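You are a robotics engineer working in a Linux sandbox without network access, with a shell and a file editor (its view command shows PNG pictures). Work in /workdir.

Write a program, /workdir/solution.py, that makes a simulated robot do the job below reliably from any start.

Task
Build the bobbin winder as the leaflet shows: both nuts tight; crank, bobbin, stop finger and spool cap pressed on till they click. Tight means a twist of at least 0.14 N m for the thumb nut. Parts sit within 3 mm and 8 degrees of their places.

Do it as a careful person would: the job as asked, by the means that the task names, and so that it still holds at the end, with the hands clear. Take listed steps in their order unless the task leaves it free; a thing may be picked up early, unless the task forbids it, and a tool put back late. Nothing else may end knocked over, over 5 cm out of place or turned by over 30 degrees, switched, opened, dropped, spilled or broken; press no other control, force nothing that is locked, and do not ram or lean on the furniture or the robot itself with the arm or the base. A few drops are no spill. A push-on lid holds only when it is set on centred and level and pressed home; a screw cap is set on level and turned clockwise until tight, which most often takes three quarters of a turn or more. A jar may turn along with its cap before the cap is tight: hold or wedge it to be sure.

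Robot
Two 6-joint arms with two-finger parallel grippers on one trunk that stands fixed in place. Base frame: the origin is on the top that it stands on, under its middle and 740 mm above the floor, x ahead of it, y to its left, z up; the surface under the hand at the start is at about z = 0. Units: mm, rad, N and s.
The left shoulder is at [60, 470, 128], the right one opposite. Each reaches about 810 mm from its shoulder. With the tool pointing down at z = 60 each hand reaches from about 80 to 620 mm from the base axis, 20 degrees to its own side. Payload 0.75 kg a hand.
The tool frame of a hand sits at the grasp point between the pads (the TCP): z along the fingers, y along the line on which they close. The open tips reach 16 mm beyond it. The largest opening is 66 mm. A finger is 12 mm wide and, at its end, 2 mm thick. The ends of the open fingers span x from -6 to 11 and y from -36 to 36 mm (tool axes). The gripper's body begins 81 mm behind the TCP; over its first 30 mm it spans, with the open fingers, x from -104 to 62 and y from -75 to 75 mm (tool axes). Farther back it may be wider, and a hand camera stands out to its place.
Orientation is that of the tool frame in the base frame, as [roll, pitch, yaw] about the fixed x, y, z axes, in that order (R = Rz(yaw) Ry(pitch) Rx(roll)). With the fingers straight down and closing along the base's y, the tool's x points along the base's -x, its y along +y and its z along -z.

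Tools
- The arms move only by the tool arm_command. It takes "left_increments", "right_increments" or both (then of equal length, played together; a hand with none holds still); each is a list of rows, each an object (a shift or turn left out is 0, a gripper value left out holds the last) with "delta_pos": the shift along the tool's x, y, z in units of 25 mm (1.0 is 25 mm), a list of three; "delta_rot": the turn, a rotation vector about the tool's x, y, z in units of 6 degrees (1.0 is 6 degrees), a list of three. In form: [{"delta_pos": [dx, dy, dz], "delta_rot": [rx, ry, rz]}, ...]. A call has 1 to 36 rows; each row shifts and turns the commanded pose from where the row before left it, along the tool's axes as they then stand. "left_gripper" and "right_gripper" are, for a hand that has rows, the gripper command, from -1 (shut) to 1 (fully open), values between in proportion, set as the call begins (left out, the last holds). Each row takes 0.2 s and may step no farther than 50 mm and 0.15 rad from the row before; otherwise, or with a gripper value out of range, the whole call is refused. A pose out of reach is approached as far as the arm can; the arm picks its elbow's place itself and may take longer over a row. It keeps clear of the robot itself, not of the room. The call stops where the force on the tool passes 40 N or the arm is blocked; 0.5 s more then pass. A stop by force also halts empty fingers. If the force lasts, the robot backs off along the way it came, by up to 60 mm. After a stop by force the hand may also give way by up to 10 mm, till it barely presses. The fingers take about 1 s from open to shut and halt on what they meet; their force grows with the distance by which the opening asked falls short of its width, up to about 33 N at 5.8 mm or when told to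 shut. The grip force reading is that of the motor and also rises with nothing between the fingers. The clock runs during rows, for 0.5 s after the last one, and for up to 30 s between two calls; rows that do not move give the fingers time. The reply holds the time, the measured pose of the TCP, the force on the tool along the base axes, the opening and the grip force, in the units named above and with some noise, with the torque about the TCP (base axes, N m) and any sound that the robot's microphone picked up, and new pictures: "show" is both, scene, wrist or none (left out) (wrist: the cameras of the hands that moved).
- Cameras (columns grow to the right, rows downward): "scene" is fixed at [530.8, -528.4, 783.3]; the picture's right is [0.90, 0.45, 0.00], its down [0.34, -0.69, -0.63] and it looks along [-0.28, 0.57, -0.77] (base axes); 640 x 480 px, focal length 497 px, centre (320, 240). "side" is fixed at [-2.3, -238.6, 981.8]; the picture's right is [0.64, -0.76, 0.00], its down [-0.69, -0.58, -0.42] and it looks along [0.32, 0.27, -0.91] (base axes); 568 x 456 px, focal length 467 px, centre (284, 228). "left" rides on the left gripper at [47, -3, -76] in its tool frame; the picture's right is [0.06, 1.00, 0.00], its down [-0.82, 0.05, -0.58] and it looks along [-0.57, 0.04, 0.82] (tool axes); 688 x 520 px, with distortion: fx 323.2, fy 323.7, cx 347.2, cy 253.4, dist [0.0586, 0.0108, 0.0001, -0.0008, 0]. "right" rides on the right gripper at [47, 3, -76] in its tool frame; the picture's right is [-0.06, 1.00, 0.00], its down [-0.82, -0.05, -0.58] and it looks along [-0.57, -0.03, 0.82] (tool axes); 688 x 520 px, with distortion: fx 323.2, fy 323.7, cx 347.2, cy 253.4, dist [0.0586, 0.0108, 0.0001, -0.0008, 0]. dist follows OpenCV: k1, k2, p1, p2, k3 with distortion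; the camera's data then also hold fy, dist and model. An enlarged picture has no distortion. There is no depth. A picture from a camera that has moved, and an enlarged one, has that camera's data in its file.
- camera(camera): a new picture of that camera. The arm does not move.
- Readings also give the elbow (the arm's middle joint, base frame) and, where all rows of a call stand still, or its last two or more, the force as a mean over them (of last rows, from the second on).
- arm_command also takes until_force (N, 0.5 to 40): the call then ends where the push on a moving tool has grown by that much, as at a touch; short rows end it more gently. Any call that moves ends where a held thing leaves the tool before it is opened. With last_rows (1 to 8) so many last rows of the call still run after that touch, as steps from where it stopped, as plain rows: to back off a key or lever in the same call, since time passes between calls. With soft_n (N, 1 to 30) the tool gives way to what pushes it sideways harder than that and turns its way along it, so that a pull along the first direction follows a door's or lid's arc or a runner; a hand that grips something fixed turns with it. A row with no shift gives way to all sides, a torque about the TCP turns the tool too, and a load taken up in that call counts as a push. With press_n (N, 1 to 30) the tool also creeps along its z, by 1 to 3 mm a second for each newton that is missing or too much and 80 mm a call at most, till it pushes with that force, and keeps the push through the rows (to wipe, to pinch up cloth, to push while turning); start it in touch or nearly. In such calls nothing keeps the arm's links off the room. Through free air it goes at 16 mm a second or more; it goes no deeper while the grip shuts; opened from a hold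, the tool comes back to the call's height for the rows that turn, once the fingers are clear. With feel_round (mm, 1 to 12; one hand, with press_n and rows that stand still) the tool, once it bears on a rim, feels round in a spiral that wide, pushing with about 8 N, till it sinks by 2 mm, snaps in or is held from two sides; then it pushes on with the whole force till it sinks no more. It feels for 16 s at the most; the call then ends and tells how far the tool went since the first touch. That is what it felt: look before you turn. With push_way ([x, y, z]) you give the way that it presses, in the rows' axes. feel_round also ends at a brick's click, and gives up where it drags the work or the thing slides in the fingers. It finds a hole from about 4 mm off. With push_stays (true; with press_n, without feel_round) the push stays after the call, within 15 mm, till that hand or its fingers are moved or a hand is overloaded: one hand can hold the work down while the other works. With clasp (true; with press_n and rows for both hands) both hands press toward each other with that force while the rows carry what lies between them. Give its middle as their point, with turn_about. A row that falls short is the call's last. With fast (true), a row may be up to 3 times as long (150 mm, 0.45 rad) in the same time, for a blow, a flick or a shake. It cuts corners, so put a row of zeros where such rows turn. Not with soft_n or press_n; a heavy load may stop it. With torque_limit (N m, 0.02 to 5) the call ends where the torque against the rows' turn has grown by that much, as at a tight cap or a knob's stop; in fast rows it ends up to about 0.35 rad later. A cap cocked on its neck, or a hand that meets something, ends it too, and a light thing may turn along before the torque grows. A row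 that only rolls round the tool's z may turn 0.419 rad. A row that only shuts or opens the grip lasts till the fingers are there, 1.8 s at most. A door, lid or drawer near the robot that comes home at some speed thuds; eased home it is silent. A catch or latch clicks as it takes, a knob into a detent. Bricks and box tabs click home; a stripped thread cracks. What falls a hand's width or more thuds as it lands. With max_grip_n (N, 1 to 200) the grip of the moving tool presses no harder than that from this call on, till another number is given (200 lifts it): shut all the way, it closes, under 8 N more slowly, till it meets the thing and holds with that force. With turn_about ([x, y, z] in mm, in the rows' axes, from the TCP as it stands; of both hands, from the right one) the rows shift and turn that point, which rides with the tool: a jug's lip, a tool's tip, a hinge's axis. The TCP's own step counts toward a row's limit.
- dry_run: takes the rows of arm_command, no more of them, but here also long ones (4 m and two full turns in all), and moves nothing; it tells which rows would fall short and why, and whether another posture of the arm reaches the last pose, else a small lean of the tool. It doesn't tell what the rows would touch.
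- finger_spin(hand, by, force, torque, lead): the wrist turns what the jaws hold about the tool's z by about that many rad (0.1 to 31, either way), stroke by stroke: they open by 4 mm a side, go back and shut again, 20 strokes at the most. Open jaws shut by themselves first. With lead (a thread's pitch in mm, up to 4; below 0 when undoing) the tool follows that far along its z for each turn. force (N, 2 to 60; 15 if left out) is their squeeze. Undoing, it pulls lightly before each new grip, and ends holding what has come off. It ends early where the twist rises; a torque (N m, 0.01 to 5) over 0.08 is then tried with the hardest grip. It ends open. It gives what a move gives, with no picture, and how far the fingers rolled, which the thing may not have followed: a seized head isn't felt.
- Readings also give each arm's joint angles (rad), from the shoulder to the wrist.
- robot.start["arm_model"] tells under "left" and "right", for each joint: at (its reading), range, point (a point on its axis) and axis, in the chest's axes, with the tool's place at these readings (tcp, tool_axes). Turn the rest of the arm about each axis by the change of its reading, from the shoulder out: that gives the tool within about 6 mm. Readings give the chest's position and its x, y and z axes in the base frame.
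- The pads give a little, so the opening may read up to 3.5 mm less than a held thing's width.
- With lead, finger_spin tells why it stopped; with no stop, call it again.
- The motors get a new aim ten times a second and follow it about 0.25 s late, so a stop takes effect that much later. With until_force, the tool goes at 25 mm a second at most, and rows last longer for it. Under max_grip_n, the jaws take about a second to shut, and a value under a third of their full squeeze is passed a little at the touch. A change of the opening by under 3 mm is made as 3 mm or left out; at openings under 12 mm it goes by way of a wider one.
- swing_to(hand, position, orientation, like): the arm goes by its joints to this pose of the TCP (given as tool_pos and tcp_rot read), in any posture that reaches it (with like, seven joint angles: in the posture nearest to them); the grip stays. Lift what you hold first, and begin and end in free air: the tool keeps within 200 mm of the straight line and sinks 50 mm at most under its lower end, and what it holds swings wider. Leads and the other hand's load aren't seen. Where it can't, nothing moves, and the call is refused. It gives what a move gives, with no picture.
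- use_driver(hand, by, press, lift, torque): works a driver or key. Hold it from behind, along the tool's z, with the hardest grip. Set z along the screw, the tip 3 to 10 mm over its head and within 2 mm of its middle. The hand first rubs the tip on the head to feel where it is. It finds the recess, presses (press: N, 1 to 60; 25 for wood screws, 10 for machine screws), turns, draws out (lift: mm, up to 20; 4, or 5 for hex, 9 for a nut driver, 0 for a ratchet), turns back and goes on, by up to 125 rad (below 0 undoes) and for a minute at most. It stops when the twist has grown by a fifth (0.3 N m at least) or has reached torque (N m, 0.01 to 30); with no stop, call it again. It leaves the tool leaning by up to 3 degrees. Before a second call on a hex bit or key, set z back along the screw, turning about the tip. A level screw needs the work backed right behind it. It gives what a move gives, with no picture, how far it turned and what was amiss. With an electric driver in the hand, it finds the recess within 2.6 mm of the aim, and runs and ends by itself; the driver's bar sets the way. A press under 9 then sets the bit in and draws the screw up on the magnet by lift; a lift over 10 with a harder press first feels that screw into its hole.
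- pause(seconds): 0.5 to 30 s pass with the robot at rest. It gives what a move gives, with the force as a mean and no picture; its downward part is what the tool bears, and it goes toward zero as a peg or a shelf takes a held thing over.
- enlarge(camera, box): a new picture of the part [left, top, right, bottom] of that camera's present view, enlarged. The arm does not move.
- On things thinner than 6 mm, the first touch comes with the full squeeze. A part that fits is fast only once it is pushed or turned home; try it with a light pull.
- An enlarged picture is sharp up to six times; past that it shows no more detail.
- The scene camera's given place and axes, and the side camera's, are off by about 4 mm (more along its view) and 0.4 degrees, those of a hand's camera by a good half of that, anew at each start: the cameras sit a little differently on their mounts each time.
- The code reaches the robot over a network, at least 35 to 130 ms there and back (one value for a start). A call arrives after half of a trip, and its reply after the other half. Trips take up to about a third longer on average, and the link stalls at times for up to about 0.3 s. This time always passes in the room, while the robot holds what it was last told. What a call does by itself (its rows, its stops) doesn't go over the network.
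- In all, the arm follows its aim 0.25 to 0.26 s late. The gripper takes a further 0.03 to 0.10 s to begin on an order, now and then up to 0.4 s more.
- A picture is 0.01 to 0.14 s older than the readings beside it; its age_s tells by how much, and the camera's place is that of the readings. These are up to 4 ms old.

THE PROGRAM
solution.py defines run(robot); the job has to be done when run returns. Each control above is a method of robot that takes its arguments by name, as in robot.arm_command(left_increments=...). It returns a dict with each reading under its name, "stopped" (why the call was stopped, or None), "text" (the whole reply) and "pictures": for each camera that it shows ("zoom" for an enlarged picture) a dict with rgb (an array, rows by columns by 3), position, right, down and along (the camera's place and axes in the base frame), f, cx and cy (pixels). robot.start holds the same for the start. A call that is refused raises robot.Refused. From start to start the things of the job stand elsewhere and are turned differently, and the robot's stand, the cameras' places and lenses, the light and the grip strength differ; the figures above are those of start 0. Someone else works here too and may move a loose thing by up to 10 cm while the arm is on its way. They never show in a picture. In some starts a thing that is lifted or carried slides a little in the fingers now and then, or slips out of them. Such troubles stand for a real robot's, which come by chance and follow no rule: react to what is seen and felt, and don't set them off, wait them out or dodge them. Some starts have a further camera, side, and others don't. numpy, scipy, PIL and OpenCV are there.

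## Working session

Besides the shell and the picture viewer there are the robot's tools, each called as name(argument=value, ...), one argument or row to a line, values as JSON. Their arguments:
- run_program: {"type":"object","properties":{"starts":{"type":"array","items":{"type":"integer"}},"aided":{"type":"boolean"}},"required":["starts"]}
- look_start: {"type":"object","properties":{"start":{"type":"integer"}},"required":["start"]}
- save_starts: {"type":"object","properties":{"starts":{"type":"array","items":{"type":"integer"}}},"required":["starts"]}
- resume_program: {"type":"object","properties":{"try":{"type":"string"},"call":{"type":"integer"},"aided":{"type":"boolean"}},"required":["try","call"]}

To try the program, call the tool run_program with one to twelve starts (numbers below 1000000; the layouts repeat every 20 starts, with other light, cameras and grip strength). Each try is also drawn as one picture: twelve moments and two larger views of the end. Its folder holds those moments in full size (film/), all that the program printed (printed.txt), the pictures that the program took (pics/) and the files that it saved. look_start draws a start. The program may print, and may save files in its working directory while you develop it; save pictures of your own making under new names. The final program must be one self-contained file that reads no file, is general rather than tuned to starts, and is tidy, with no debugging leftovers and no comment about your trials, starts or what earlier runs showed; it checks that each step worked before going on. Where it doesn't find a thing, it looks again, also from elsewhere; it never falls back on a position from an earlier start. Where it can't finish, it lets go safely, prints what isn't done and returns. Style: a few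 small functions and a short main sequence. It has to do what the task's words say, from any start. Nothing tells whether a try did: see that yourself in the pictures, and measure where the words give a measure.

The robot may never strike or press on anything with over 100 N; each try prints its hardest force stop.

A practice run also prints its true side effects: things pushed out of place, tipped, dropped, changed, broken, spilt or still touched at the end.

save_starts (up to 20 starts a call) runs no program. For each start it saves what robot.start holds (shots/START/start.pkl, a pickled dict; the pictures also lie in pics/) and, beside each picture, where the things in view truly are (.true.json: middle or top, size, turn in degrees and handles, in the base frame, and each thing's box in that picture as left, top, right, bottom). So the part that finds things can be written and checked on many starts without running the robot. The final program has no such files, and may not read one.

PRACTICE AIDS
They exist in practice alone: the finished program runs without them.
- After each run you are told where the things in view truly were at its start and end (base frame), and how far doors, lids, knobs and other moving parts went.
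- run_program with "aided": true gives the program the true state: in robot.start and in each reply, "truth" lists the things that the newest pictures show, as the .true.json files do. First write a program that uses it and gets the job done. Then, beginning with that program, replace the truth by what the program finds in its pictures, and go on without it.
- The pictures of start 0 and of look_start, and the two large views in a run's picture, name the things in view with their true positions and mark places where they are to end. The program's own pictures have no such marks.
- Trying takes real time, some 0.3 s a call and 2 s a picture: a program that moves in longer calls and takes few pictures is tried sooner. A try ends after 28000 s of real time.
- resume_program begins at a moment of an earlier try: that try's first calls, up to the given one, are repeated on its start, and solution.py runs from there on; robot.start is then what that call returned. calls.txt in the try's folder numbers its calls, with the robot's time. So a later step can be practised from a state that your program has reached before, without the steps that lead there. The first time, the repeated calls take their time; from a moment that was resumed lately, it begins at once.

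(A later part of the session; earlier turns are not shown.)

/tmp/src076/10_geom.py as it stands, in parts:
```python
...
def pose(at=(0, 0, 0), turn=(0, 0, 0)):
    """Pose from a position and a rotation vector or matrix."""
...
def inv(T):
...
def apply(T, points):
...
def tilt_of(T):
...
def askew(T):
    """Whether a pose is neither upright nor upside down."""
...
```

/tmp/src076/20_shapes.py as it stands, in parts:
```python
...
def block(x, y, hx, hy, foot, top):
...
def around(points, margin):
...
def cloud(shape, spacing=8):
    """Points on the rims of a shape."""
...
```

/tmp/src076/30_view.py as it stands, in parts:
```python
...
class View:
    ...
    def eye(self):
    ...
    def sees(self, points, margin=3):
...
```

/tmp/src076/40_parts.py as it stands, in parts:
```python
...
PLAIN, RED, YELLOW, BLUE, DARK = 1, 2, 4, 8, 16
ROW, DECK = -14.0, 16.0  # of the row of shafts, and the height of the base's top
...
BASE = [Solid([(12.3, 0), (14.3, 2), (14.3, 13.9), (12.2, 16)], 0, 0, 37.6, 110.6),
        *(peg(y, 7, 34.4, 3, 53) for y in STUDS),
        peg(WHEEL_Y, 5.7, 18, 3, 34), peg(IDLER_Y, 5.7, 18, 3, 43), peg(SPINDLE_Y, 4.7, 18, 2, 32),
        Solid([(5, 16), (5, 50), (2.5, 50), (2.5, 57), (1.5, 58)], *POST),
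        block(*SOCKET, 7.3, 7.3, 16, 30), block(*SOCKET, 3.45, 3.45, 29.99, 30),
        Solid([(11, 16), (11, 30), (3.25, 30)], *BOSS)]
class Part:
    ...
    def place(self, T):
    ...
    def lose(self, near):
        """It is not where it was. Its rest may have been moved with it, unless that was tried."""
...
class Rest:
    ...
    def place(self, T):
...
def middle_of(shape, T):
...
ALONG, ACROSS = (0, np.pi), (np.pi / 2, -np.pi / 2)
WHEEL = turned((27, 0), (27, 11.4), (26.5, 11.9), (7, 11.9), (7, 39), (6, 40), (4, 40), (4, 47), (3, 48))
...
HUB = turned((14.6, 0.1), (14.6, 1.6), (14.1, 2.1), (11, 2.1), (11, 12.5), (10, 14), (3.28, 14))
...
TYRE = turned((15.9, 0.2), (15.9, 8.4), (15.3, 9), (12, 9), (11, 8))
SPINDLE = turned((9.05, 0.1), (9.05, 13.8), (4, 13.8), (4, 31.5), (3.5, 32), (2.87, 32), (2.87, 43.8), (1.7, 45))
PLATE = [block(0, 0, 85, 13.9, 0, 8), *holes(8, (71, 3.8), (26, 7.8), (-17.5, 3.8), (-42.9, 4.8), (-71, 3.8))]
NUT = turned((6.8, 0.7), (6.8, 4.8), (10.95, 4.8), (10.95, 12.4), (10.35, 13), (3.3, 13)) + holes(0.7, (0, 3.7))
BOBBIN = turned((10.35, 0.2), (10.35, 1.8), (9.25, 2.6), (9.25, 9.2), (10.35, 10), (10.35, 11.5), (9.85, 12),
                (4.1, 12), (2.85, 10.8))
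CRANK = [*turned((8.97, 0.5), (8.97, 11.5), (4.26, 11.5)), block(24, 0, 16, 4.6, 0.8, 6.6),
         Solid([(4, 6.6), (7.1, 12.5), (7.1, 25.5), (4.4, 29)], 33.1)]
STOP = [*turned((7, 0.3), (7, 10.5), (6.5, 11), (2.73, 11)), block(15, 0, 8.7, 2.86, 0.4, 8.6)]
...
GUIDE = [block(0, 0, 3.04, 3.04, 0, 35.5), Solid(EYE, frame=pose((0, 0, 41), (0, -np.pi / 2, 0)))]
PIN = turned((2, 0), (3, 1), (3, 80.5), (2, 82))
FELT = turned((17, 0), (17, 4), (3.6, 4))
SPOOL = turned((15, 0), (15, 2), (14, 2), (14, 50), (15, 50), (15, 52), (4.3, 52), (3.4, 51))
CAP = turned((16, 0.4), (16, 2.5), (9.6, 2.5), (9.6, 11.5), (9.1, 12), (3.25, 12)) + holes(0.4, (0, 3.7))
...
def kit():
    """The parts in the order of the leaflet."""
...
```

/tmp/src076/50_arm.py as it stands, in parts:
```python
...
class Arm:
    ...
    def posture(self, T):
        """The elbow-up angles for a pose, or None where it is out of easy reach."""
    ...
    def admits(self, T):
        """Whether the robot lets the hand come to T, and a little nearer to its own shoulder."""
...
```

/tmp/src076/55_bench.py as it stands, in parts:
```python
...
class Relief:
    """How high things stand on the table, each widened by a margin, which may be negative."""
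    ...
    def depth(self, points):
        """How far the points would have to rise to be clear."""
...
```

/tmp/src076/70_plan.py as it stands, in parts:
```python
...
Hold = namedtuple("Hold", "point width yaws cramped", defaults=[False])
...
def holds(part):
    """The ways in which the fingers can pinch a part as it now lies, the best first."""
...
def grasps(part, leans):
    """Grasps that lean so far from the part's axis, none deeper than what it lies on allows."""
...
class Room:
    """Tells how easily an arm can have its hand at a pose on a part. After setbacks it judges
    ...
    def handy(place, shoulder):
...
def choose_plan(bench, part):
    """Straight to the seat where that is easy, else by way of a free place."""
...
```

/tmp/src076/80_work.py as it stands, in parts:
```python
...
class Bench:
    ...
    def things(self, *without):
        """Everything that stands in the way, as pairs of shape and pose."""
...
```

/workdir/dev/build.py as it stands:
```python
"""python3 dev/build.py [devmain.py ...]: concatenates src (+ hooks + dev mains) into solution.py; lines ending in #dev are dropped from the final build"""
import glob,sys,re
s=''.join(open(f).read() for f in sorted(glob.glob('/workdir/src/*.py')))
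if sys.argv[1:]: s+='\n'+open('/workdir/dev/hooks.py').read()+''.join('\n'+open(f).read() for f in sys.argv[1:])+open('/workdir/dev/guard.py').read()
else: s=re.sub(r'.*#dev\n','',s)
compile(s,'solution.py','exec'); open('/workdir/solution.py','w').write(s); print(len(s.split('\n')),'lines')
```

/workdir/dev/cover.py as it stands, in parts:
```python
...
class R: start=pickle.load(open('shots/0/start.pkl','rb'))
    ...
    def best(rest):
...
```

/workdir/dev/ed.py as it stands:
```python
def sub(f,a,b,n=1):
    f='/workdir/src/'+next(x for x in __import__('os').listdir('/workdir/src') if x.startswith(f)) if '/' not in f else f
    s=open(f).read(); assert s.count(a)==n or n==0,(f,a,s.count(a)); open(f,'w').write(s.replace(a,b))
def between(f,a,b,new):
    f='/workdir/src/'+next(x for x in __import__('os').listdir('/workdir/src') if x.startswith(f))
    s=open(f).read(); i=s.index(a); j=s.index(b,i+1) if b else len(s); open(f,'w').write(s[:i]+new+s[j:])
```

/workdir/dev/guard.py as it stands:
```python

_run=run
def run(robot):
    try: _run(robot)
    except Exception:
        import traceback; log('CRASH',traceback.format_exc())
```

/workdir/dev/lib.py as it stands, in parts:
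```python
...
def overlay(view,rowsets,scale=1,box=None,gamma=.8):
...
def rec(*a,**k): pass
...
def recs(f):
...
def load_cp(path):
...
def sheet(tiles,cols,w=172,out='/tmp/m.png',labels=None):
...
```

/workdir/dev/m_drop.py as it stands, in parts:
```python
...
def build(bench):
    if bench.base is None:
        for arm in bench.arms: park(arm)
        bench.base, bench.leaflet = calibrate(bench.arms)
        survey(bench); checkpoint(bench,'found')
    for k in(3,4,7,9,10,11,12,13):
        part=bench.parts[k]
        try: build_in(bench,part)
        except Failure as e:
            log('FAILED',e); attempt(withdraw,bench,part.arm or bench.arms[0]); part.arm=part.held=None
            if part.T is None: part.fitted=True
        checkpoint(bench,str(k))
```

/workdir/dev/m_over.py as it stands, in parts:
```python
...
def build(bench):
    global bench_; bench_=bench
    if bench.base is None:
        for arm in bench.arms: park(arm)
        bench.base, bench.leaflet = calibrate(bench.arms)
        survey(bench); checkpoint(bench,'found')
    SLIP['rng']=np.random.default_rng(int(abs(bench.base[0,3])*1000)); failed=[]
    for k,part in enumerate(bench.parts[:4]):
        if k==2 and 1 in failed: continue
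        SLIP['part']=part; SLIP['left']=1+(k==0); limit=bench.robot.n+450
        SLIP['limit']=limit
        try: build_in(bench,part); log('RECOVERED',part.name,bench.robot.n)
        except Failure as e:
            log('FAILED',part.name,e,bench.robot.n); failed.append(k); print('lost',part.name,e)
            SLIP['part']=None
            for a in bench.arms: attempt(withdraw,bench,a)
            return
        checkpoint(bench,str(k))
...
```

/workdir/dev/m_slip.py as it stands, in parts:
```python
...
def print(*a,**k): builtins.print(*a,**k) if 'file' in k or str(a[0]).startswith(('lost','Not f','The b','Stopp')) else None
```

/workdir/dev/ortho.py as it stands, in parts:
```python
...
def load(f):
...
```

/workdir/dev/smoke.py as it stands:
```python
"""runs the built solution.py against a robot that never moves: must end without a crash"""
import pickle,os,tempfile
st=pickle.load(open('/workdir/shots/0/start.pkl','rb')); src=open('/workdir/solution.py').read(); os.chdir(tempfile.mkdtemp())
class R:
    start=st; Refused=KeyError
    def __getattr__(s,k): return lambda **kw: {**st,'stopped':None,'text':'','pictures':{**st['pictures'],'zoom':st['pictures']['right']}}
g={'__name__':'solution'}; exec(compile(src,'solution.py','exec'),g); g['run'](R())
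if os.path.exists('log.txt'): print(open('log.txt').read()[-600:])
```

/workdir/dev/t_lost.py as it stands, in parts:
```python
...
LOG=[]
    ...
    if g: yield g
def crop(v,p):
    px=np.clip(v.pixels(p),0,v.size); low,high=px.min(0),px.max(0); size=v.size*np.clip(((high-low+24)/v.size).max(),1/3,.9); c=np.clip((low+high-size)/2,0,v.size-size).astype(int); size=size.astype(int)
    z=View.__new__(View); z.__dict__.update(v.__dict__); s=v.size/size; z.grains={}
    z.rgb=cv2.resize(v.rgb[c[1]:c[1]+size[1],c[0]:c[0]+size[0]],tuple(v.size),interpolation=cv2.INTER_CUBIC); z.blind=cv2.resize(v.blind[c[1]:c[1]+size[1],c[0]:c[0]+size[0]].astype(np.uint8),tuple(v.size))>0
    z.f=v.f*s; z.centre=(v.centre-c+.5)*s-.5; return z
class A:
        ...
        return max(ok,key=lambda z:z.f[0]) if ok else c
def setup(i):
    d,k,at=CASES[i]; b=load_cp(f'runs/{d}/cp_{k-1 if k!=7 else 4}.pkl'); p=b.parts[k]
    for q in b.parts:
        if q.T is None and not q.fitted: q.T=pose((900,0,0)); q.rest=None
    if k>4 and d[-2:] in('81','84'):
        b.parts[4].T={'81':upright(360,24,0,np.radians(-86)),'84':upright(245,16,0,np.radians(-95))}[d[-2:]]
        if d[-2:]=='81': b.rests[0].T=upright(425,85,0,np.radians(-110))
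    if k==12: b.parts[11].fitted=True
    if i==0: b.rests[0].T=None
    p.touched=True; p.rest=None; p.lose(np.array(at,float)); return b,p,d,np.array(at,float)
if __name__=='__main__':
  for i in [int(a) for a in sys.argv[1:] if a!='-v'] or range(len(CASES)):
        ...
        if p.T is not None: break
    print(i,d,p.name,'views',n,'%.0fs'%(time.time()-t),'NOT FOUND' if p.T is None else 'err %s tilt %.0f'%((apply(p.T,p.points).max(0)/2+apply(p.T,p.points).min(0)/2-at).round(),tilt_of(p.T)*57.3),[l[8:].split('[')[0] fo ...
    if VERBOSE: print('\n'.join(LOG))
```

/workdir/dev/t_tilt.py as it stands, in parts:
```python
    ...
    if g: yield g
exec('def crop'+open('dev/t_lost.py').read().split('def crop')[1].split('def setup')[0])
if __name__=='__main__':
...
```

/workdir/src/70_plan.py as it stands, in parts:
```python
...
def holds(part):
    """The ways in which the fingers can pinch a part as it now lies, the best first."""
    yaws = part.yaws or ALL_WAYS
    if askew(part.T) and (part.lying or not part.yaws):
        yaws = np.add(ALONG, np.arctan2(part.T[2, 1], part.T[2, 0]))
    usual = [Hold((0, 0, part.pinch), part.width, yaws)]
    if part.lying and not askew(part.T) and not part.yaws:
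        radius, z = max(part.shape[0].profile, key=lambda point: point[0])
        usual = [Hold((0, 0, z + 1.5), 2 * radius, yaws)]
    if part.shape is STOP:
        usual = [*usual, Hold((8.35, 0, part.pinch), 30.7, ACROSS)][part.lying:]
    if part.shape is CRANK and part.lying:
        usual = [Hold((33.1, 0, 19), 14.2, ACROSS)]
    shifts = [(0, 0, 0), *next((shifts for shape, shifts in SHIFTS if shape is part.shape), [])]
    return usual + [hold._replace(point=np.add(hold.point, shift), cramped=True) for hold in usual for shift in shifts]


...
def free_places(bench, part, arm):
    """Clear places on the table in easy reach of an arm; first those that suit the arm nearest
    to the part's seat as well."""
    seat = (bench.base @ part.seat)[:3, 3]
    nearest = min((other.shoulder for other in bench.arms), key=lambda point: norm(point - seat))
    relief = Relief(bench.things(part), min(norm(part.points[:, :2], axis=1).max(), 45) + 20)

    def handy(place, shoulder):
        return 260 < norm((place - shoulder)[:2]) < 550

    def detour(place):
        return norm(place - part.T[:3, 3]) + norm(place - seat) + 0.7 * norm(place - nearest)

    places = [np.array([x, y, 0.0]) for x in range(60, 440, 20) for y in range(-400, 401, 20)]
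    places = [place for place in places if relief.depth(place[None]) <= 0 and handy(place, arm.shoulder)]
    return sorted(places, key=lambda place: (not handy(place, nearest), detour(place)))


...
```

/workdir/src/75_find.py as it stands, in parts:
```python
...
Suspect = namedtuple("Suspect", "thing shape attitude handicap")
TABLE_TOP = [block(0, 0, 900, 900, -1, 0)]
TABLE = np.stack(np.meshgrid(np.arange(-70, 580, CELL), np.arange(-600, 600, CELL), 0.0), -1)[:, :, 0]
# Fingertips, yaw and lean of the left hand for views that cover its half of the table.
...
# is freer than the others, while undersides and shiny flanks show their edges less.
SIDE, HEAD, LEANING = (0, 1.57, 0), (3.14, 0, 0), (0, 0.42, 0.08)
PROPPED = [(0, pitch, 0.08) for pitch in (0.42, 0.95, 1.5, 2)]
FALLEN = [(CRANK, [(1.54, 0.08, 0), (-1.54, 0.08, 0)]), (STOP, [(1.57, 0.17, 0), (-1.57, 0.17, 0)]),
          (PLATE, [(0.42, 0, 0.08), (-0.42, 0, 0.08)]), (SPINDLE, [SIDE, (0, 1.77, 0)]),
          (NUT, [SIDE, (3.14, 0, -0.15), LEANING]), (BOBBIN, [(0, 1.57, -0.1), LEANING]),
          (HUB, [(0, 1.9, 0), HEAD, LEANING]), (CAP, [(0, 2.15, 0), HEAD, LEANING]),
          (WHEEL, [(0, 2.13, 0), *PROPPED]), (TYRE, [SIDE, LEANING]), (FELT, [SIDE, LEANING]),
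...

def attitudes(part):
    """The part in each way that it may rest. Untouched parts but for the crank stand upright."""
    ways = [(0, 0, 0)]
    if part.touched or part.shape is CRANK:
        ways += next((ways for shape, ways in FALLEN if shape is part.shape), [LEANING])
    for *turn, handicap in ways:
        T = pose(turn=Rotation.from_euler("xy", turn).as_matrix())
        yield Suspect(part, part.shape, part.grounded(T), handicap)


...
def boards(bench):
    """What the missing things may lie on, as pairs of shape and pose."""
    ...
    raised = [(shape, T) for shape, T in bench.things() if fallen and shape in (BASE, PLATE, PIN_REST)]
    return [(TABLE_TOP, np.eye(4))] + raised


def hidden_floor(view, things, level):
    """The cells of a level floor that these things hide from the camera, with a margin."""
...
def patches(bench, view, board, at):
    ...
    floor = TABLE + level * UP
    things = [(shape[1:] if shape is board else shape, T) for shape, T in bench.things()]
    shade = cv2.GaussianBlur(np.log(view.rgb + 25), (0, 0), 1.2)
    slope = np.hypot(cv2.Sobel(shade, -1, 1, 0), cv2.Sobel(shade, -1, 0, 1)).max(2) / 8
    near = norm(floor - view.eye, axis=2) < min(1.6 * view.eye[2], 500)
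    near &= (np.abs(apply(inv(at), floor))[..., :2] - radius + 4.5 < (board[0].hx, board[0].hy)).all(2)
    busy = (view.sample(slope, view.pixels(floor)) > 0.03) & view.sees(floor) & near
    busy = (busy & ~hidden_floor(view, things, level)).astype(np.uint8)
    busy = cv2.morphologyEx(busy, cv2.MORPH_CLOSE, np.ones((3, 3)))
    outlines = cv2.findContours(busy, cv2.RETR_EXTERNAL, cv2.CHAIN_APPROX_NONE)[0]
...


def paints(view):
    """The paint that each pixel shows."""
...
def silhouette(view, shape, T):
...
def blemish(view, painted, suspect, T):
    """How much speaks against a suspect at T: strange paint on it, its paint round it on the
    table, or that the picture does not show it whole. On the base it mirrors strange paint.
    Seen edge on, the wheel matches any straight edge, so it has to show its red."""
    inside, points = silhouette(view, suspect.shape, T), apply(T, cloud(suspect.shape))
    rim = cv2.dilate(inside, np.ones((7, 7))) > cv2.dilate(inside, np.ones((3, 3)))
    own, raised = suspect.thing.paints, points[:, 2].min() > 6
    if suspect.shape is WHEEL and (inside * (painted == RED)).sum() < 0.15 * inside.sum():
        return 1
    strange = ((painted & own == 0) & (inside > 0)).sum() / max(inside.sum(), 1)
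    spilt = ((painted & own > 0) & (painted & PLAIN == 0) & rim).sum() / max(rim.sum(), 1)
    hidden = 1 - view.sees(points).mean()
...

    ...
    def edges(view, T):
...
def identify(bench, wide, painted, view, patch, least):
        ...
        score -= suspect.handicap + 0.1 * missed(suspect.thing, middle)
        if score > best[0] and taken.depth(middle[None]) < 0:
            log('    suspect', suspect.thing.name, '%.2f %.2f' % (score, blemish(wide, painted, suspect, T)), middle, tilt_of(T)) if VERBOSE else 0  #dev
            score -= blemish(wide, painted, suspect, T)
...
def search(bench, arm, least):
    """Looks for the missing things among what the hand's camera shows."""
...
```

View /tmp/m.png

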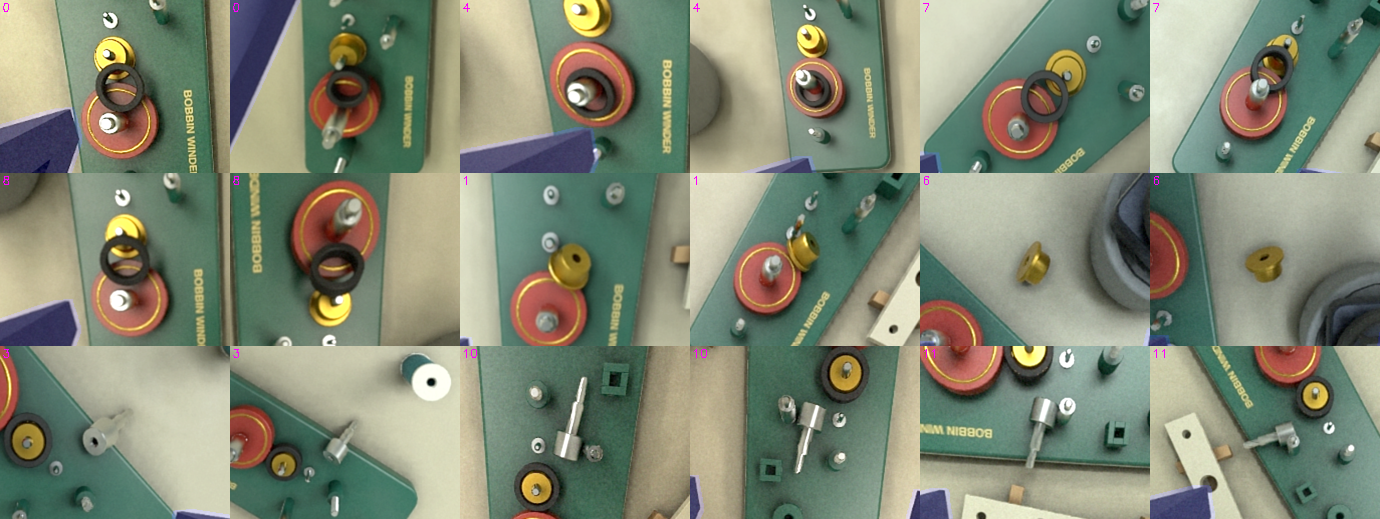

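```bash
cd /workdir && for s in 1 6; do echo == $s; awk '/DROPPED idler/{f=1} f' runs/078_start$s/log.txt | grep -v "dry\|call" | cut -c1-150 | head -14; done; for s in 3 10 11; do echo == $s; awk '/DROPPED spindle/{f=1} f' runs/078_start$s/log.txt | grep -v "dry\|call" | cut -c1-150 | head -14; done
cat > /tmp/d.py <<'E'
exec(open('dev/lib.py').read())
for s in range(12):
    b=load_cp(f'runs/078_start{s}/cp_found.pkl'); p=b.parts[2]; out=[]
    for i,(tag,n,v,T,kw) in enumerate(recs(f'runs/078_start{s}/rec.pkl')):
        if tag=='seen': break
        if tag=='survey' and v.sees(apply(p.T,p.points)).all():
            ins=silhouette(v,TYRE,p.T)>0; out.append('%.2f'%(paints(v)==DARK)[ins].mean())
        if tag=='survey' and v.sees(apply(b.base,cloud(BASE))).mean()>.8:
            ins=silhouette(v,BASE,b.base)>0; out.append('(base %.2f)'%(paints(v)==DARK)[ins].mean())
    print(s,*out)
E
python3 -W ignore /tmp/d.py
```

```text
== 1
DROPPED idler hub 212 [258.32  14.09  79.08] in base frame [-11.13 -17.06  79.08]
TROUBLE 212 dropped (array([258.32,  14.09,  79.08]), 32.7)
  base 217 [-0.21 -0.08  0.26 -0.36 -0.52 -0.02] share 0.65
  inspect 218 [-1.52 -0.92  2.75  0.53 -0.96  0.  ] score 0.02 share 0.14
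  found idler hub 0.57 [268.46  15.48  19.32] tilt 44
TROUBLE 226 the idler hub is out of reach None
TROUBLE 226 the idler hub is out of reach None
  found idler hub 0.53 [265.93  12.96  20.78] tilt 44
TROUBLE 242 the idler hub is out of reach None
  found bridge rest 0.72 [365.68  77.18  -0.02] tilt 0
  found idler hub 0.43 [265.85  12.72  20.32] tilt 44
TROUBLE 447 the idler hub is out of reach None
  found bridge rest 0.76 [365.48  77.46  -0.02] tilt 0
FAILED idler hub the idler hub was not found 659
== 6
DROPPED idler hub 209 [144.9  -51.46  76.21] in base frame [-26.41 -33.03  76.21]
TROUBLE 209 dropped (array([144.9 , -51.46,  76.21]), 32.9)
  base 214 [-0.22 -0.77 -0.04 -0.17 -0.41  0.14] share 0.72
  inspect 215 [ 0.72 -0.75 17.59  0.05  0.21  0.  ] score 0.10 share 0.12
  found bridge rest 0.77 [292.22 -57.93   0.02] tilt 0
  found idler hub 0.86 [126.04 -39.55  25.44] tilt 179
PLAN idler hub right 277 [ 80.   -60.    14.39] yaw 315 105 lean 137
  seen 282 [-1.54 -0.45 -1.32 -0.5  -0.88 -0.  ] score 0.95 share 0.74
  grasp [-0.4   1.71  2.78  0.72 -0.31 -0.17] width 27.6
  held 296 [ 3.24 -0.06 -5.86 -0.37 -8.28  0.06] tilt 100.5 share 0.74 0.86 pinch [ 2.74 -0.04  9.75]
  set down [-0.66  1.69  0.18 -0.52  0.29 -0.36] [ -0.2 -10.5   8.6]
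PLAN idler hub right 305 [  80.   -100.     14.39] yaw 105 225 lean 109
  seen 310 [-0.12  0.97 -2.25 -0.56 -0.75  1.7 ] score 0.69 share 0.75
  grasp [-0.11 -1.32 -0.38 -0.03  0.06 -0.29] width 25.4
== 3
DROPPED spindle 443 [256.53 -51.95  48.95] in base frame [-16.23  16.5   48.95]
TROUBLE 443 dropped (array([256.53, -51.95,  48.95]), 28.4)
  base 448 [-0.14 -0.01  0.23 -0.29  0.34 -0.32] share 0.75
  inspect 449 [ 1.66 -0.12  0.96 -0.65  0.52  0.  ] score 0.05 share 0.37
  found thread spool 0.55 [124.35  -8.93  -2.18] tilt 1
FAILED spindle the spindle was not found 675
END 1059.4
== 10
DROPPED spindle 344 [262.42  40.36  49.77] in base frame [-8.09  8.89 49.77]
TROUBLE 344 dropped (array([262.42,  40.36,  49.77]), 28.4)
  base 349 [ 0.3  -0.88  0.53 -0.32  0.32 -0.14] share 0.75
  inspect 350 [ 1.55  0.92 -1.59  0.14 -0.01  0.  ] score 0.07 share 0.68
  found spindle 0.49 [278.99  49.96  24.58] tilt 90
TROUBLE 357 the spindle is out of reach None
TROUBLE 357 the spindle is out of reach None
  found spindle 0.44 [257.08  54.53  17.2 ] tilt 0
PLAN spindle right 362 [180.   60.   -0.1] yaw 270 90 lean -0
  seen 369 [13.66  8.27 -0.1  -0.31 -0.2   0.  ] score 0.22 share 0.30
TROUBLE 369 the spindle is not where it was (array([256.86,  53.23,  69.92]), 29.2)
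  found bridge rest 0.74 [394.43  39.86  -0.49] tilt 0
  found spindle 0.38 [276.15  50.99  23.35] tilt 90
TROUBLE 529 the spindle is out of reach None
== 11
DROPPED spindle 805 [222.59  26.62  45.22] in base frame [ 3.9  -5.13 45.22]
TROUBLE 805 dropped (array([222.59,  26.62,  45.22]), 28.5)
  base 810 [-0.89 -1.08  0.56 -0.37  0.32  0.07] share 0.77
  inspect 811 [ 0.1   1.46  0.06 -1.14  0.91 -0.  ] score 0.25 share 0.78
   stance 8.2 best 1.0 left
   changed stance 814
  base 818 [-0.09  0.22  0.01 -0.46  0.18 -0.21] share 0.77
  inspect 819 [-0.21 -0.33 -0.2  -0.45  0.38 -0.  ] score 0.00 share 0.67
  found spindle 0.58 [232.7   41.91  22.47] tilt 90
TROUBLE 831 the spindle is out of reach None
TROUBLE 831 the spindle is out of reach None
  found bridge rest 0.53 [325.71  68.98  -0.51] tilt 0
FAILED spindle the spindle was not found 1040
END 1666.7
0 (base 0.00) 0.40
1 0.23 0.34 0.20 (base 0.00) 0.23
2 (base 0.00) (base 0.00) 0.47 (base 0.00) 0.50 (base 0.09) 0.56
3 (base 0.00) (base 0.00) (base 0.00) 0.48 0.41 0.41 0.29 0.40
4 (base 0.00) 0.51 0.54 (base 0.05)
5 0.56 (base 0.00) 0.53 (base 0.04) 0.47 (base 0.00) 0.45 0.56 0.37 0.58 (base 0.01) (base 0.09) (base 0.10) 0.52 (base 0.00) 0.63 (base 0.00)
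6 (base 0.00) 0.30 0.42
7 0.50 (base 0.13)
8 (base 0.01) 0.37 0.41
9 (base 0.06) (base 0.00) 0.51
10 0.51
11 0.35 (base 0.00) 0.26 (base 0.04)
```

```bash
cd /workdir && cat > /tmp/e.py <<'E'
exec(open('dev/ed.py').read())
sub('75','''    Seen edge on, the wheel matches any straight edge, so it has to show its red."""
''','''    Seen edge on, a disc matches any straight edge, so it has to show its own paint."""
''')
sub('75','''    if suspect.shape is WHEEL and (inside * (painted == RED)).sum() < 0.15 * inside.sum():
        return 1
''','''    if suspect.shape in (WHEEL, TYRE) and askew(T) and (inside * (painted & own & (RED | DARK) > 0)).sum() < 0.12 * inside.sum():
        return 1
''')
sub('75','''    return [(TABLE_TOP, np.eye(4))] + raised
''','''    wheels = [(WHEEL_TOP, bench.base)] * (fallen and bench.parts[0].fitted and not bench.parts[4].fitted)
    return [(TABLE_TOP, np.eye(4))] + raised + wheels
''')
sub('75','''TABLE_TOP = [block(0, 0, 900, 900, -1, 0)]
''','''TABLE_TOP, WHEEL_TOP = [block(0, 0, 900, 900, -1, 0)], [block(ROW, -25, 32, 50, 29, 30)]
''')
sub('75','''    things = [(shape[1:] if shape is board else shape, T) for shape, T in bench.things()]
''','''    things = [(shape[1:] if shape is board else shape, T) for shape, T in bench.things() if board is not WHEEL_TOP]
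''')
sub('75','''    near &= (np.abs(apply(inv(at), floor))[..., :2] - radius + 4.5 < (board[0].hx, board[0].hy)).all(2)
''','''    local = apply(inv(at), floor)[..., :2] - (board[0].x, board[0].y)
    near &= (np.abs(local) - radius + 4.5 < (board[0].hx, board[0].hy)).all(2)
''')
sub('75',"(SPINDLE, [SIDE, (0, 1.77, 0)])","(SPINDLE, [SIDE, (0, 1.77, 0), *PROPPED])")
sub('75',"(HUB, [(0, 1.9, 0), HEAD, LEANING])","(HUB, [(0, 1.9, 0), HEAD, *PROPPED[:2]])")
E
python3 /tmp/e.py; cat > dev/t_over.py <<'E'
"""t_over.py [-v] [cases]: searches and plans again for the parts that fell on the base in run 078"""
exec(open('dev/lib.py').read())
import itertools
exec('def crop'+open('dev/t_lost.py').read().split('def crop')[1].split('def setup')[0])
CASES=[(0,2,(211,-43,35)),(4,2,(156,-19,35)),(7,2,(256,9,35)),(8,2,(108,-90,41)),(1,1,(271,17,31)),(6,1,(75,-53,12)),(3,3,(212,-35,17)),(10,3,(279,70,25)),(11,3,(256,36,25))]
VERBOSE='-v' in sys.argv; LOG=[]
def log(*a): LOG.append(' '.join(map(str,a)))
def groups(s,k):
    name=kit()[k].name; R=list(recs(f'runs/078_start{s}/rec.pkl')); g=None
    last=max(i for i,r in enumerate(R) if r[1]==name and r[0] in('held','inspect','seated')) if s==6 else min(i for i,r in enumerate(R) if r[1]==name and r[0]=='seen')
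    for tag,n,v,T,kw in R[last:]:
        if tag=='survey':
            if g: yield g
            g=[v]
        elif g and tag=='patch': g.append(v)
    if g: yield g
def setup(i):
    s,k,at=CASES[i]; b=load_cp(f'runs/078_start{s}/cp_{k-1}.pkl'); p=b.parts[k]
    class R: dry_run=staticmethod(lambda **k: dict(text=''))
    for a in b.arms: a.robot=R
    for r in b.rests:
        if r.T is None: r.place(pose((900,0,0)))
    p.touched=p.fallen=True; p.setbacks=1; p.lose(np.array(at,float)); return b,p,s,k,np.array(at,float)
if __name__=='__main__':
  tiles=[]; labels=[]
  for i in [int(a) for a in sys.argv[1:] if a[0]!='-'] or range(len(CASES)):
    b,p,s,k,at=setup(i)
    for n,g in enumerate(itertools.islice(groups(s,k),4)):
        p.T=None; t=time.time(); LOG.clear(); search(b,A(g),.43)
        print(i,s,p.name,'view',n,'%.0fs'%(time.time()-t),'NOT FOUND' if p.T is None else 'err %s tilt %.0f'%((apply(p.T,p.points).max(0)/2+apply(p.T,p.points).min(0)/2-at).round(),tilt_of(p.T)*57.3),[l[8:].split('[')[0] for l in LOG if 'found' in l],flush=True)
        if VERBOSE: print('\n'.join(LOG))
        if p.T is not None:
            pickle.dump(p.T,open(f'/tmp/T{i}_{n}.pkl','wb'))
            z=crop(g[0],around(apply(p.T,p.points),14)); tiles.append(overlay(z,[z.edges(p.shape,p.T,.7)])); labels.append(f'{i}.{n}')
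  if tiles: sheet(tiles,6,220,out='/tmp/m%s.png'%(sys.argv[-1]),labels=labels)
E
(python3 -W ignore dev/t_over.py 0 1 2 3 > /tmp/o1 2>&1 &  python3 -W ignore dev/t_over.py 4 5 6 7 8 > /tmp/o2 2>&1; wait); cat /tmp/o1 /tmp/o2
```

```text
0 0 rubber tyre view 0 3s err [3. 1. 1.] tilt 0 ['rubber tyre 0.62 ']
0 0 rubber tyre view 1 3s err [2. 2. 1.] tilt 0 ['rubber tyre 0.49 ']
0 0 rubber tyre view 2 2s err [2. 2. 1.] tilt 0 ['rubber tyre 0.48 ']
0 0 rubber tyre view 3 3s err [2. 2. 1.] tilt 0 ['rubber tyre 0.47 ']
1 4 rubber tyre view 0 2s NOT FOUND []
1 4 rubber tyre view 1 1s NOT FOUND []
1 4 rubber tyre view 2 3s NOT FOUND []
1 4 rubber tyre view 3 0s NOT FOUND []
2 7 rubber tyre view 0 2s err [4. 5. 1.] tilt 0 ['rubber tyre 0.55 ']
2 7 rubber tyre view 1 3s err [3. 3. 1.] tilt 0 ['rubber tyre 0.60 ']
2 7 rubber tyre view 2 4s err [3. 6. 5.] tilt 0 ['rubber tyre 0.51 ']
2 7 rubber tyre view 3 3s err [4. 4. 1.] tilt 0 ['rubber tyre 0.58 ']
3 8 rubber tyre view 0 2s NOT FOUND []
3 8 rubber tyre view 1 6s NOT FOUND []
3 8 rubber tyre view 2 2s NOT FOUND []
3 8 rubber tyre view 3 6s NOT FOUND []
4 1 idler hub view 0 3s err [-2.  1. -8.] tilt 44 ['idler hub 0.57 ']
4 1 idler hub view 1 3s err [-3.  1. -6.] tilt 45 ['idler hub 0.56 ']
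4 1 idler hub view 2 3s err [-2. -1. -6.] tilt 45 ['idler hub 0.63 ']
4 1 idler hub view 3 3s err [-5. -2. -6.] tilt 45 ['idler hub 0.72 ']
5 6 idler hub view 0 2s err [ 2. -0.  1.] tilt 109 ['idler hub 0.51 ']
5 6 idler hub view 1 3s err [ 3. -0. -0.] tilt 109 ['idler hub 0.59 ']
5 6 idler hub view 2 1s err [ 2.  1. -1.] tilt 109 ['idler hub 0.73 ']
5 6 idler hub view 3 1s err [ 2. -0.  1.] tilt 109 ['idler hub 0.52 ']
6 3 spindle view 0 4s NOT FOUND []
6 3 spindle view 1 10s NOT FOUND []
6 3 spindle view 2 8s NOT FOUND []
6 3 spindle view 3 7s NOT FOUND []
7 10 spindle view 0 4s err [ 3.  1. -1.] tilt 90 ['spindle 0.49 ']
7 10 spindle view 1 4s err [-0.  2. -1.] tilt 90 ['spindle 0.49 ']
7 10 spindle view 2 4s err [-2.  2. -3.] tilt 88 ['spindle 0.45 ']
7 10 spindle view 3 5s err [-2. -0. -1.] tilt 90 ['spindle 0.45 ']
8 11 spindle view 0 5s NOT FOUND []
8 11 spindle view 1 5s err [-2.  4. -2.] tilt 90 ['spindle 0.58 ']
8 11 spindle view 2 11s NOT FOUND []
8 11 spindle view 3 7s err [-2.  4. -2.] tilt 90 ['spindle 0.58 ']
```

```bash
cd /workdir && cat > /tmp/v.py <<'E'
import sys; cases=[int(a) for a in sys.argv[1:]]; sys.argv=['x']; __name__='x'
exec(open('dev/t_over.py').read())
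_m=match
def match(view,patch,s,g):
    T,sc=_m(view,patch,s,g)
    if norm(middle_of(s.shape,T)-at)<25 and sc>.25: print('   lvl %.0f %.2f->%.0f:%.2f'%(patch[0,2],tilt_of(s.attitude),tilt_of(T)*57.3,sc),(middle_of(s.shape,T)-at).round(),'blem %.2f'%blemish(g0,paints(g0),s,T),'taken %.0f'%Relief(b.things(),0).depth(middle_of(s.shape,T)[None]))
    return T,sc
for i in cases:
    b,p,s,k,at=setup(i)
    for n,g in enumerate(itertools.islice(groups(s,k),4)):
        p.T=None; g0=g[0]; print(i,n); search(b,A(g),.43)
E
cat > /tmp/p.py <<'E'
import sys; sys.argv=['x']; __name__='x'
exec(open('dev/t_over.py').read())
for i,n in (0,0),(2,1),(4,0),(4,3),(5,2),(7,0),(7,1),(8,1):
    b,p,s,k,at=setup(i); p.T=pickle.load(open(f'/tmp/T{i}_{n}.pkl','rb')); t=time.time()
    try: pl=choose_plan(b,p); print(i,n,'PLAN',pl.arm.side,pl.seated,p.hold.point,p.hold.width,p.hold.cramped,'lean %.0f'%(180-tilt_of(pl.grasp)*57.3),'hand tilt %.0f'%(180-tilt_of(p.T@pl.grasp)*57.3),'%.0fs'%(time.time()-t),flush=True)
    except Trouble as e:
        print(i,n,e,p.T[:3,3],p.T[:3,2],'%.0fs'%(time.time()-t))
        for hold in holds(p):
            p.hold=hold; room=Room(b,p); leans=(-.75,.75,-1.25,1.25,-1.57,1.57,-1.9,1.9) if p.lying else(0,.3,-.3,.6,-.6,.75,-.75)
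            print('   ',hold.point,hold.cramped,[('%.2f'%(np.pi-tilt_of(g)),'%.0f'%(room.reliefs[0].depth(apply(p.T@g,room.points))-room.overlap),''.join(a.side[0]+('' if a.admits(p.T@g) else '!') for a in b.arms if a.posture(p.T@g) is not None)) for g in grasps(p,leans) if (p.T@g)[2,2]<-.5],flush=True)
E
(python3 -W ignore /tmp/v.py 1 3 6 > /tmp/o1 2>&1 &  python3 -W ignore /tmp/p.py > /tmp/o2 2>&1; wait); cat /tmp/o1 /tmp/o2
```

```text
1 0
   lvl 30 0.00->0:0.69 [7. 0. 4.] blem 0.00 taken 27
   lvl 30 1.57->90:0.29 [  9. -11.   9.] blem 0.00 taken -15
   lvl 30 0.42->17:0.46 [11. -1. 11.] blem 0.00 taken 12
1 1
1 2
   lvl 30 0.00->0:0.64 [5. 1. 3.] blem 0.00 taken 28
   lvl 30 0.42->14:0.40 [14. -6. 10.] blem 0.00 taken -15
1 3
3 0
   lvl 30 0.00->0:0.40 [7. 2. 8.] blem 0.00 taken -19
   lvl 30 0.42->33:0.41 [ 3. -1. -1.] blem 0.00 taken -10
3 1
   lvl 30 0.00->0:0.44 [4. 2. 7.] blem 0.03 taken -18
   lvl 30 0.42->22:0.32 [5. 4. 2.] blem 0.01 taken -23
3 2
   lvl 30 0.00->0:0.47 [ 5. -0.  3.] blem 0.08 taken -15
   lvl 30 0.42->15:0.50 [ 5. -1.  4.] blem 0.08 taken -15
3 3
   lvl 30 0.00->0:0.33 [6. 4. 7.] blem 0.00 taken -28
   lvl 30 0.42->26:0.40 [4. 1. 1.] blem 0.00 taken -12
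6 0
   lvl 16 1.77->102:0.39 [5. 1. 6.] blem 0.30 taken -23
   lvl 16 0.42->20:0.56 [16. -3.  8.] blem 0.07 taken -9
   lvl 16 2.00->117:0.39 [7. 1. 3.] blem 0.00 taken -20
6 1
   lvl 0 0.42->24:0.28 [ 6. -1. 14.] blem 0.00 taken -31
   lvl 0 2.00->131:0.51 [ 1.  3. -5.] blem 0.00 taken -12
6 2
   lvl 0 2.00->131:0.47 [ 1.  2. -5.] blem 0.01 taken -12
   lvl 16 2.00->116:0.29 [17.  8.  7.] blem 0.00 taken -8
6 3
   lvl 16 0.42->27:0.31 [ 6. -2. 23.] blem 0.00 taken -40
   lvl 16 2.00->129:0.48 [ 1.  2. -1.] blem 0.00 taken -16
0 0 PLAN right True (0, 0, 7.5) 32 False lean -0 hand tilt 0 0s
2 1 PLAN left True (0, 0, 7.5) 32 False lean -0 hand tilt 0 0s
4 0 the idler hub is out of reach [268.46  15.47  19.32] [0.36 0.6  0.72] 1s
    (0, 0, 12) False [('0.00', '18', 'l'), ('0.00', '20', 'l'), ('0.30', '18', 'l'), ('0.30', '18', 'l'), ('0.60', '18', 'l'), ('0.60', '17', 'rl'), ('0.75', '18', 'l'), ('0.75', '18', 'rl')]
    [ 0  0 12] True [('0.00', '7', 'l'), ('0.00', '7', 'l'), ('0.30', '8', 'l'), ('0.30', '7', 'l'), ('0.60', '8', 'l'), ('0.60', '8', 'rl'), ('0.75', '8', 'l'), ('0.75', '8', 'rl')]
4 3 the idler hub is out of reach [265.81  13.07  27.1 ] [0.36 0.61 0.71] 0s
    (0, 0, 12) False [('0.00', '13', 'l'), ('0.00', '12', 'l'), ('0.30', '12', 'l'), ('0.30', '12', 'l'), ('0.60', '10', 'l'), ('0.60', '10', 'rl'), ('0.75', '10', 'l'), ('0.75', '10', 'rl')]
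    [ 0  0 12] True [('0.00', '2', 'l'), ('0.00', '4', 'l'), ('0.30', '1', 'l'), ('0.30', '1', 'l'), ('0.60', '1', 'l'), ('0.60', '1', 'rl'), ('0.75', '1', 'l'), ('0.75', '1', 'rl')]
5 2 the idler hub is out of reach [ 77.02 -57.27  14.35] [-0.25  0.91 -0.33] 0s
    (0, 0, 12) False [('1.25', '174', 'r'), ('1.25', '178', 'r'), ('1.57', '131', 'rl'), ('1.57', '154', 'rl'), ('1.90', '33', 'rl'), ('1.90', '25', 'rl')]
    [ 0  0 12] True [('1.25', '167', 'r'), ('1.25', '171', 'r'), ('1.57', '124', 'rl'), ('1.57', '146', 'rl'), ('1.90', '26', 'rl'), ('1.90', '26', 'rl')]
7 0 the spindle is out of reach [279.37  49.87  24.88] [0.24 0.97 0.  ] 0s
    (0, 0, 8) False [('0.75', '28', 'l'), ('0.75', '29', 'l'), ('1.25', '27', 'l'), ('1.25', '27', 'l'), ('1.57', '26', 'rl'), ('1.57', '26', 'l'), ('1.90', '27', 'rl'), ('1.90', '27', 'rl')]
    [0 0 8] True [('0.75', '29', 'l'), ('0.75', '30', 'l'), ('1.25', '28', 'l'), ('1.25', '27', 'l'), ('1.57', '26', 'rl'), ('1.57', '26', 'l'), ('1.90', '27', 'rl'), ('1.90', '27', 'rl')]
7 1 the spindle is out of reach [276.49  50.7   24.88] [0.24 0.97 0.01] 0s
    (0, 0, 8) False [('0.75', '36', 'l'), ('0.75', '37', 'l'), ('1.25', '35', 'l'), ('1.25', '34', 'l'), ('1.57', '34', 'rl'), ('1.57', '34', 'l'), ('1.90', '34', 'rl'), ('1.90', '34', 'rl')]
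    [0 0 8] True [('0.75', '29', 'l'), ('0.75', '30', 'l'), ('1.25', '28', 'l'), ('1.25', '27', 'l'), ('1.57', '26', 'rl'), ('1.57', '26', 'l'), ('1.90', '27', 'rl'), ('1.90', '27', 'rl')]
8 1 the spindle is out of reach [232.7   41.9   24.88] [ 0.97 -0.24  0.  ] 0s
    (0, 0, 8) False [('0.75', '34', 'rl'), ('0.75', '32', 'rl'), ('1.25', '33', 'rl'), ('1.25', '33', 'rl'), ('1.57', '34', 'rl'), ('1.57', '34', 'rl'), ('1.90', '35', 'rl'), ('1.90', '35', 'rl')]
    [0 0 8] True [('0.75', '25', 'rl'), ('0.75', '25', 'rl'), ('1.25', '26', 'rl'), ('1.25', '26', 'rl'), ('1.57', '26', 'rl'), ('1.57', '26', 'rl'), ('1.90', '28', 'rl'), ('1.90', '28', 'rl')]
```

```bash
cd /workdir && cat > /tmp/e.py <<'E'
exec(open('dev/ed.py').read())
between('75','SIDE, HEAD, LEANING =','def attitudes','''SIDE, HEAD = (0, 1.57, 0), (3.14, 0, 0)
LEANING, STEEP, PROPPED = [(0, 0.42, 0.08)], [(0, 0.95, 0.08)], [(0, 1.5, 0.08), (0, 2, 0.08)]
FALLEN = [(CRANK, [(1.54, 0.08, 0), (-1.54, 0.08, 0)]), (STOP, [(1.57, 0.17, 0), (-1.57, 0.17, 0)]),
          (PLATE, [(0.42, 0, 0.08), (-0.42, 0, 0.08)]), (SPINDLE, [SIDE, (0, 1.77, 0)] + PROPPED),
          (NUT, [SIDE, (3.14, 0, -0.15)] + LEANING), (BOBBIN, [(0, 1.57, -0.1)] + LEANING),
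          (HUB, [(0, 1.9, 0), HEAD] + LEANING + STEEP), (CAP, [(0, 2.15, 0), HEAD] + LEANING + STEEP),
          (WHEEL, [(0, 2.13, 0)] + LEANING + STEEP + PROPPED),
          *((shape, [SIDE] + LEANING + STEEP) for shape in (TYRE, FELT)),
          *((shape, [SIDE]) for shape in (GUIDE, PIN, SPOOL))]


''')
sub('75',"if shape is part.shape), [LEANING])","if shape is part.shape), LEANING)")
sub('75','''    if suspect.shape in (WHEEL, TYRE) and askew(T) and (inside * (painted & own & (RED | DARK) > 0)).sum() < 0.12 * inside.sum():
        return 1
''','''    telling = ((painted & own & (RED | DARK) > 0) & (inside > 0)).sum() / max(inside.sum(), 1)
    if suspect.shape in (WHEEL, TYRE) and askew(T) and telling < 0.12:
        return 1
''')
sub('75','''        if score > best[0] and taken.depth(middle[None]) < 0:
''','''        flesh = apply(T, [(14, 0, 7), (-14, 0, 7)]) if suspect.shape is TYRE else middle[None]
        if score > best[0] and taken.depth(flesh) < 0:
''')
sub('75','''    things = [(shape[1:] if shape is board else shape, T) for shape, T in bench.things() if board is not WHEEL_TOP]
''','''    things = [(shape[1:] if shape is board else shape, T) for shape, T in bench.things()]
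''')
sub('75','''    busy = (busy & ~hidden_floor(view, things, level)).astype(np.uint8)
''','''    busy = (busy & ~hidden_floor(view, [] if board is WHEEL_TOP else things, level)).astype(np.uint8)
''')
sub('70','''        yaws = np.add(ALONG, np.arctan2(part.T[2, 1], part.T[2, 0]))
''','''        skews = [0] if part.lying else [0, -0.25, 0.25, -0.5, 0.5]
        yaws = np.add.outer(skews, ALONG).ravel() + np.arctan2(part.T[2, 1], part.T[2, 0])
''')
sub('70','''    if part.shape is CRANK and part.lying:
''','''    if part.shape is SPINDLE and part.lying:
        usual += [Hold((0, 0, z), 8, yaws) for z in (22, 27)]
    if part.shape is CRANK and part.lying:
''')
sub('70','''    places = [place for place in places if relief.depth(place[None]) <= 0 and handy(place, arm.shoulder)]
''','''    places = [place for place in places if relief.depth(place[None]) <= 0 and handy(place, arm.shoulder)
              and norm(place) > 150 * part.lying]
''')
sub('70','''    to the part's seat as well."""''','''    to the part's seat as well. A part that lies may roll, so it is kept well off the trunk."""''')
E
python3 /tmp/e.py; (python3 -W ignore dev/t_over.py 1 3 6 4 > /tmp/o1 2>&1 &  python3 -W ignore /tmp/p.py > /tmp/o2 2>&1; wait); cat /tmp/o1 /tmp/o2
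```

```text
1 4 rubber tyre view 0 2s err [7. 0. 1.] tilt 0 ['rubber tyre 0.69 ']
1 4 rubber tyre view 1 1s NOT FOUND []
1 4 rubber tyre view 2 3s err [5. 1. 1.] tilt 0 ['rubber tyre 0.64 ']
1 4 rubber tyre view 3 1s NOT FOUND []
3 8 rubber tyre view 0 3s NOT FOUND []
3 8 rubber tyre view 1 6s NOT FOUND []
3 8 rubber tyre view 2 2s NOT FOUND []
3 8 rubber tyre view 3 6s NOT FOUND []
6 3 spindle view 0 3s NOT FOUND []
6 3 spindle view 1 8s NOT FOUND []
6 3 spindle view 2 6s NOT FOUND []
6 3 spindle view 3 6s NOT FOUND []
4 1 idler hub view 0 2s err [-2.  1. -8.] tilt 44 ['idler hub 0.57 ']
4 1 idler hub view 1 3s err [-3.  1. -6.] tilt 45 ['idler hub 0.56 ']
4 1 idler hub view 2 2s err [-2. -1. -6.] tilt 45 ['idler hub 0.63 ']
4 1 idler hub view 3 3s err [-5. -2. -6.] tilt 45 ['idler hub 0.72 ']
0 0 PLAN right True (0, 0, 7.5) 32 False lean -0 hand tilt 0 0s
2 1 PLAN left True (0, 0, 7.5) 32 False lean -0 hand tilt 0 0s
4 0 PLAN left False (0, 0, 12) 22 False lean 26 hand tilt 24 0s
4 3 PLAN left False [ 0  0 12] 22 True lean -0 hand tilt 45 1s
5 2 the idler hub is out of reach [ 77.02 -57.27  14.35] [-0.25  0.91 -0.33] 0s
    (0, 0, 12) False [('1.25', '174', 'r'), ('1.25', '178', 'r'), ('1.57', '131', 'rl'), ('1.57', '154', 'rl'), ('1.90', '33', 'rl'), ('1.90', '25', 'rl')]
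    [ 0  0 12] True [('1.25', '167', 'r'), ('1.25', '171', 'r'), ('1.57', '124', 'rl'), ('1.57', '146', 'rl'), ('1.90', '26', 'rl'), ('1.90', '26', 'rl')]
7 0 PLAN left False (0, 0, 22) 8 False lean 43 hand tilt 47 1s
7 1 PLAN left False (0, 0, 22) 8 False lean 43 hand tilt 47 1s
8 1 PLAN right False (0, 0, 22) 8 False lean 43 hand tilt 47 1s
```

```bash
cd /workdir && sed -i "s/SLIP\['part'\]=part; SLIP\['left'\]=1+(k==0); limit=bench.robot.n+450/SLIP['part']=part if k else None; SLIP['left']=1+(k==2); limit=bench.robot.n+330/" dev/m_over.py && python3 - <<'E'
s=open('/workdir/dev/m_over.py').read()
s=s.replace("""            return
        checkpoint""","""            part.arm=part.held=None
            if part.T is None: part.T=pose((900,0,0)); part.rest=None
        checkpoint""")
open('/workdir/dev/m_over.py','w').write(s)
E
python3 dev/build.py dev/m_over.py && python3 -W ignore dev/smoke.py | tail -3
```

```text
2192 lines
FAILED 24 the base was not found
END 0.0
```

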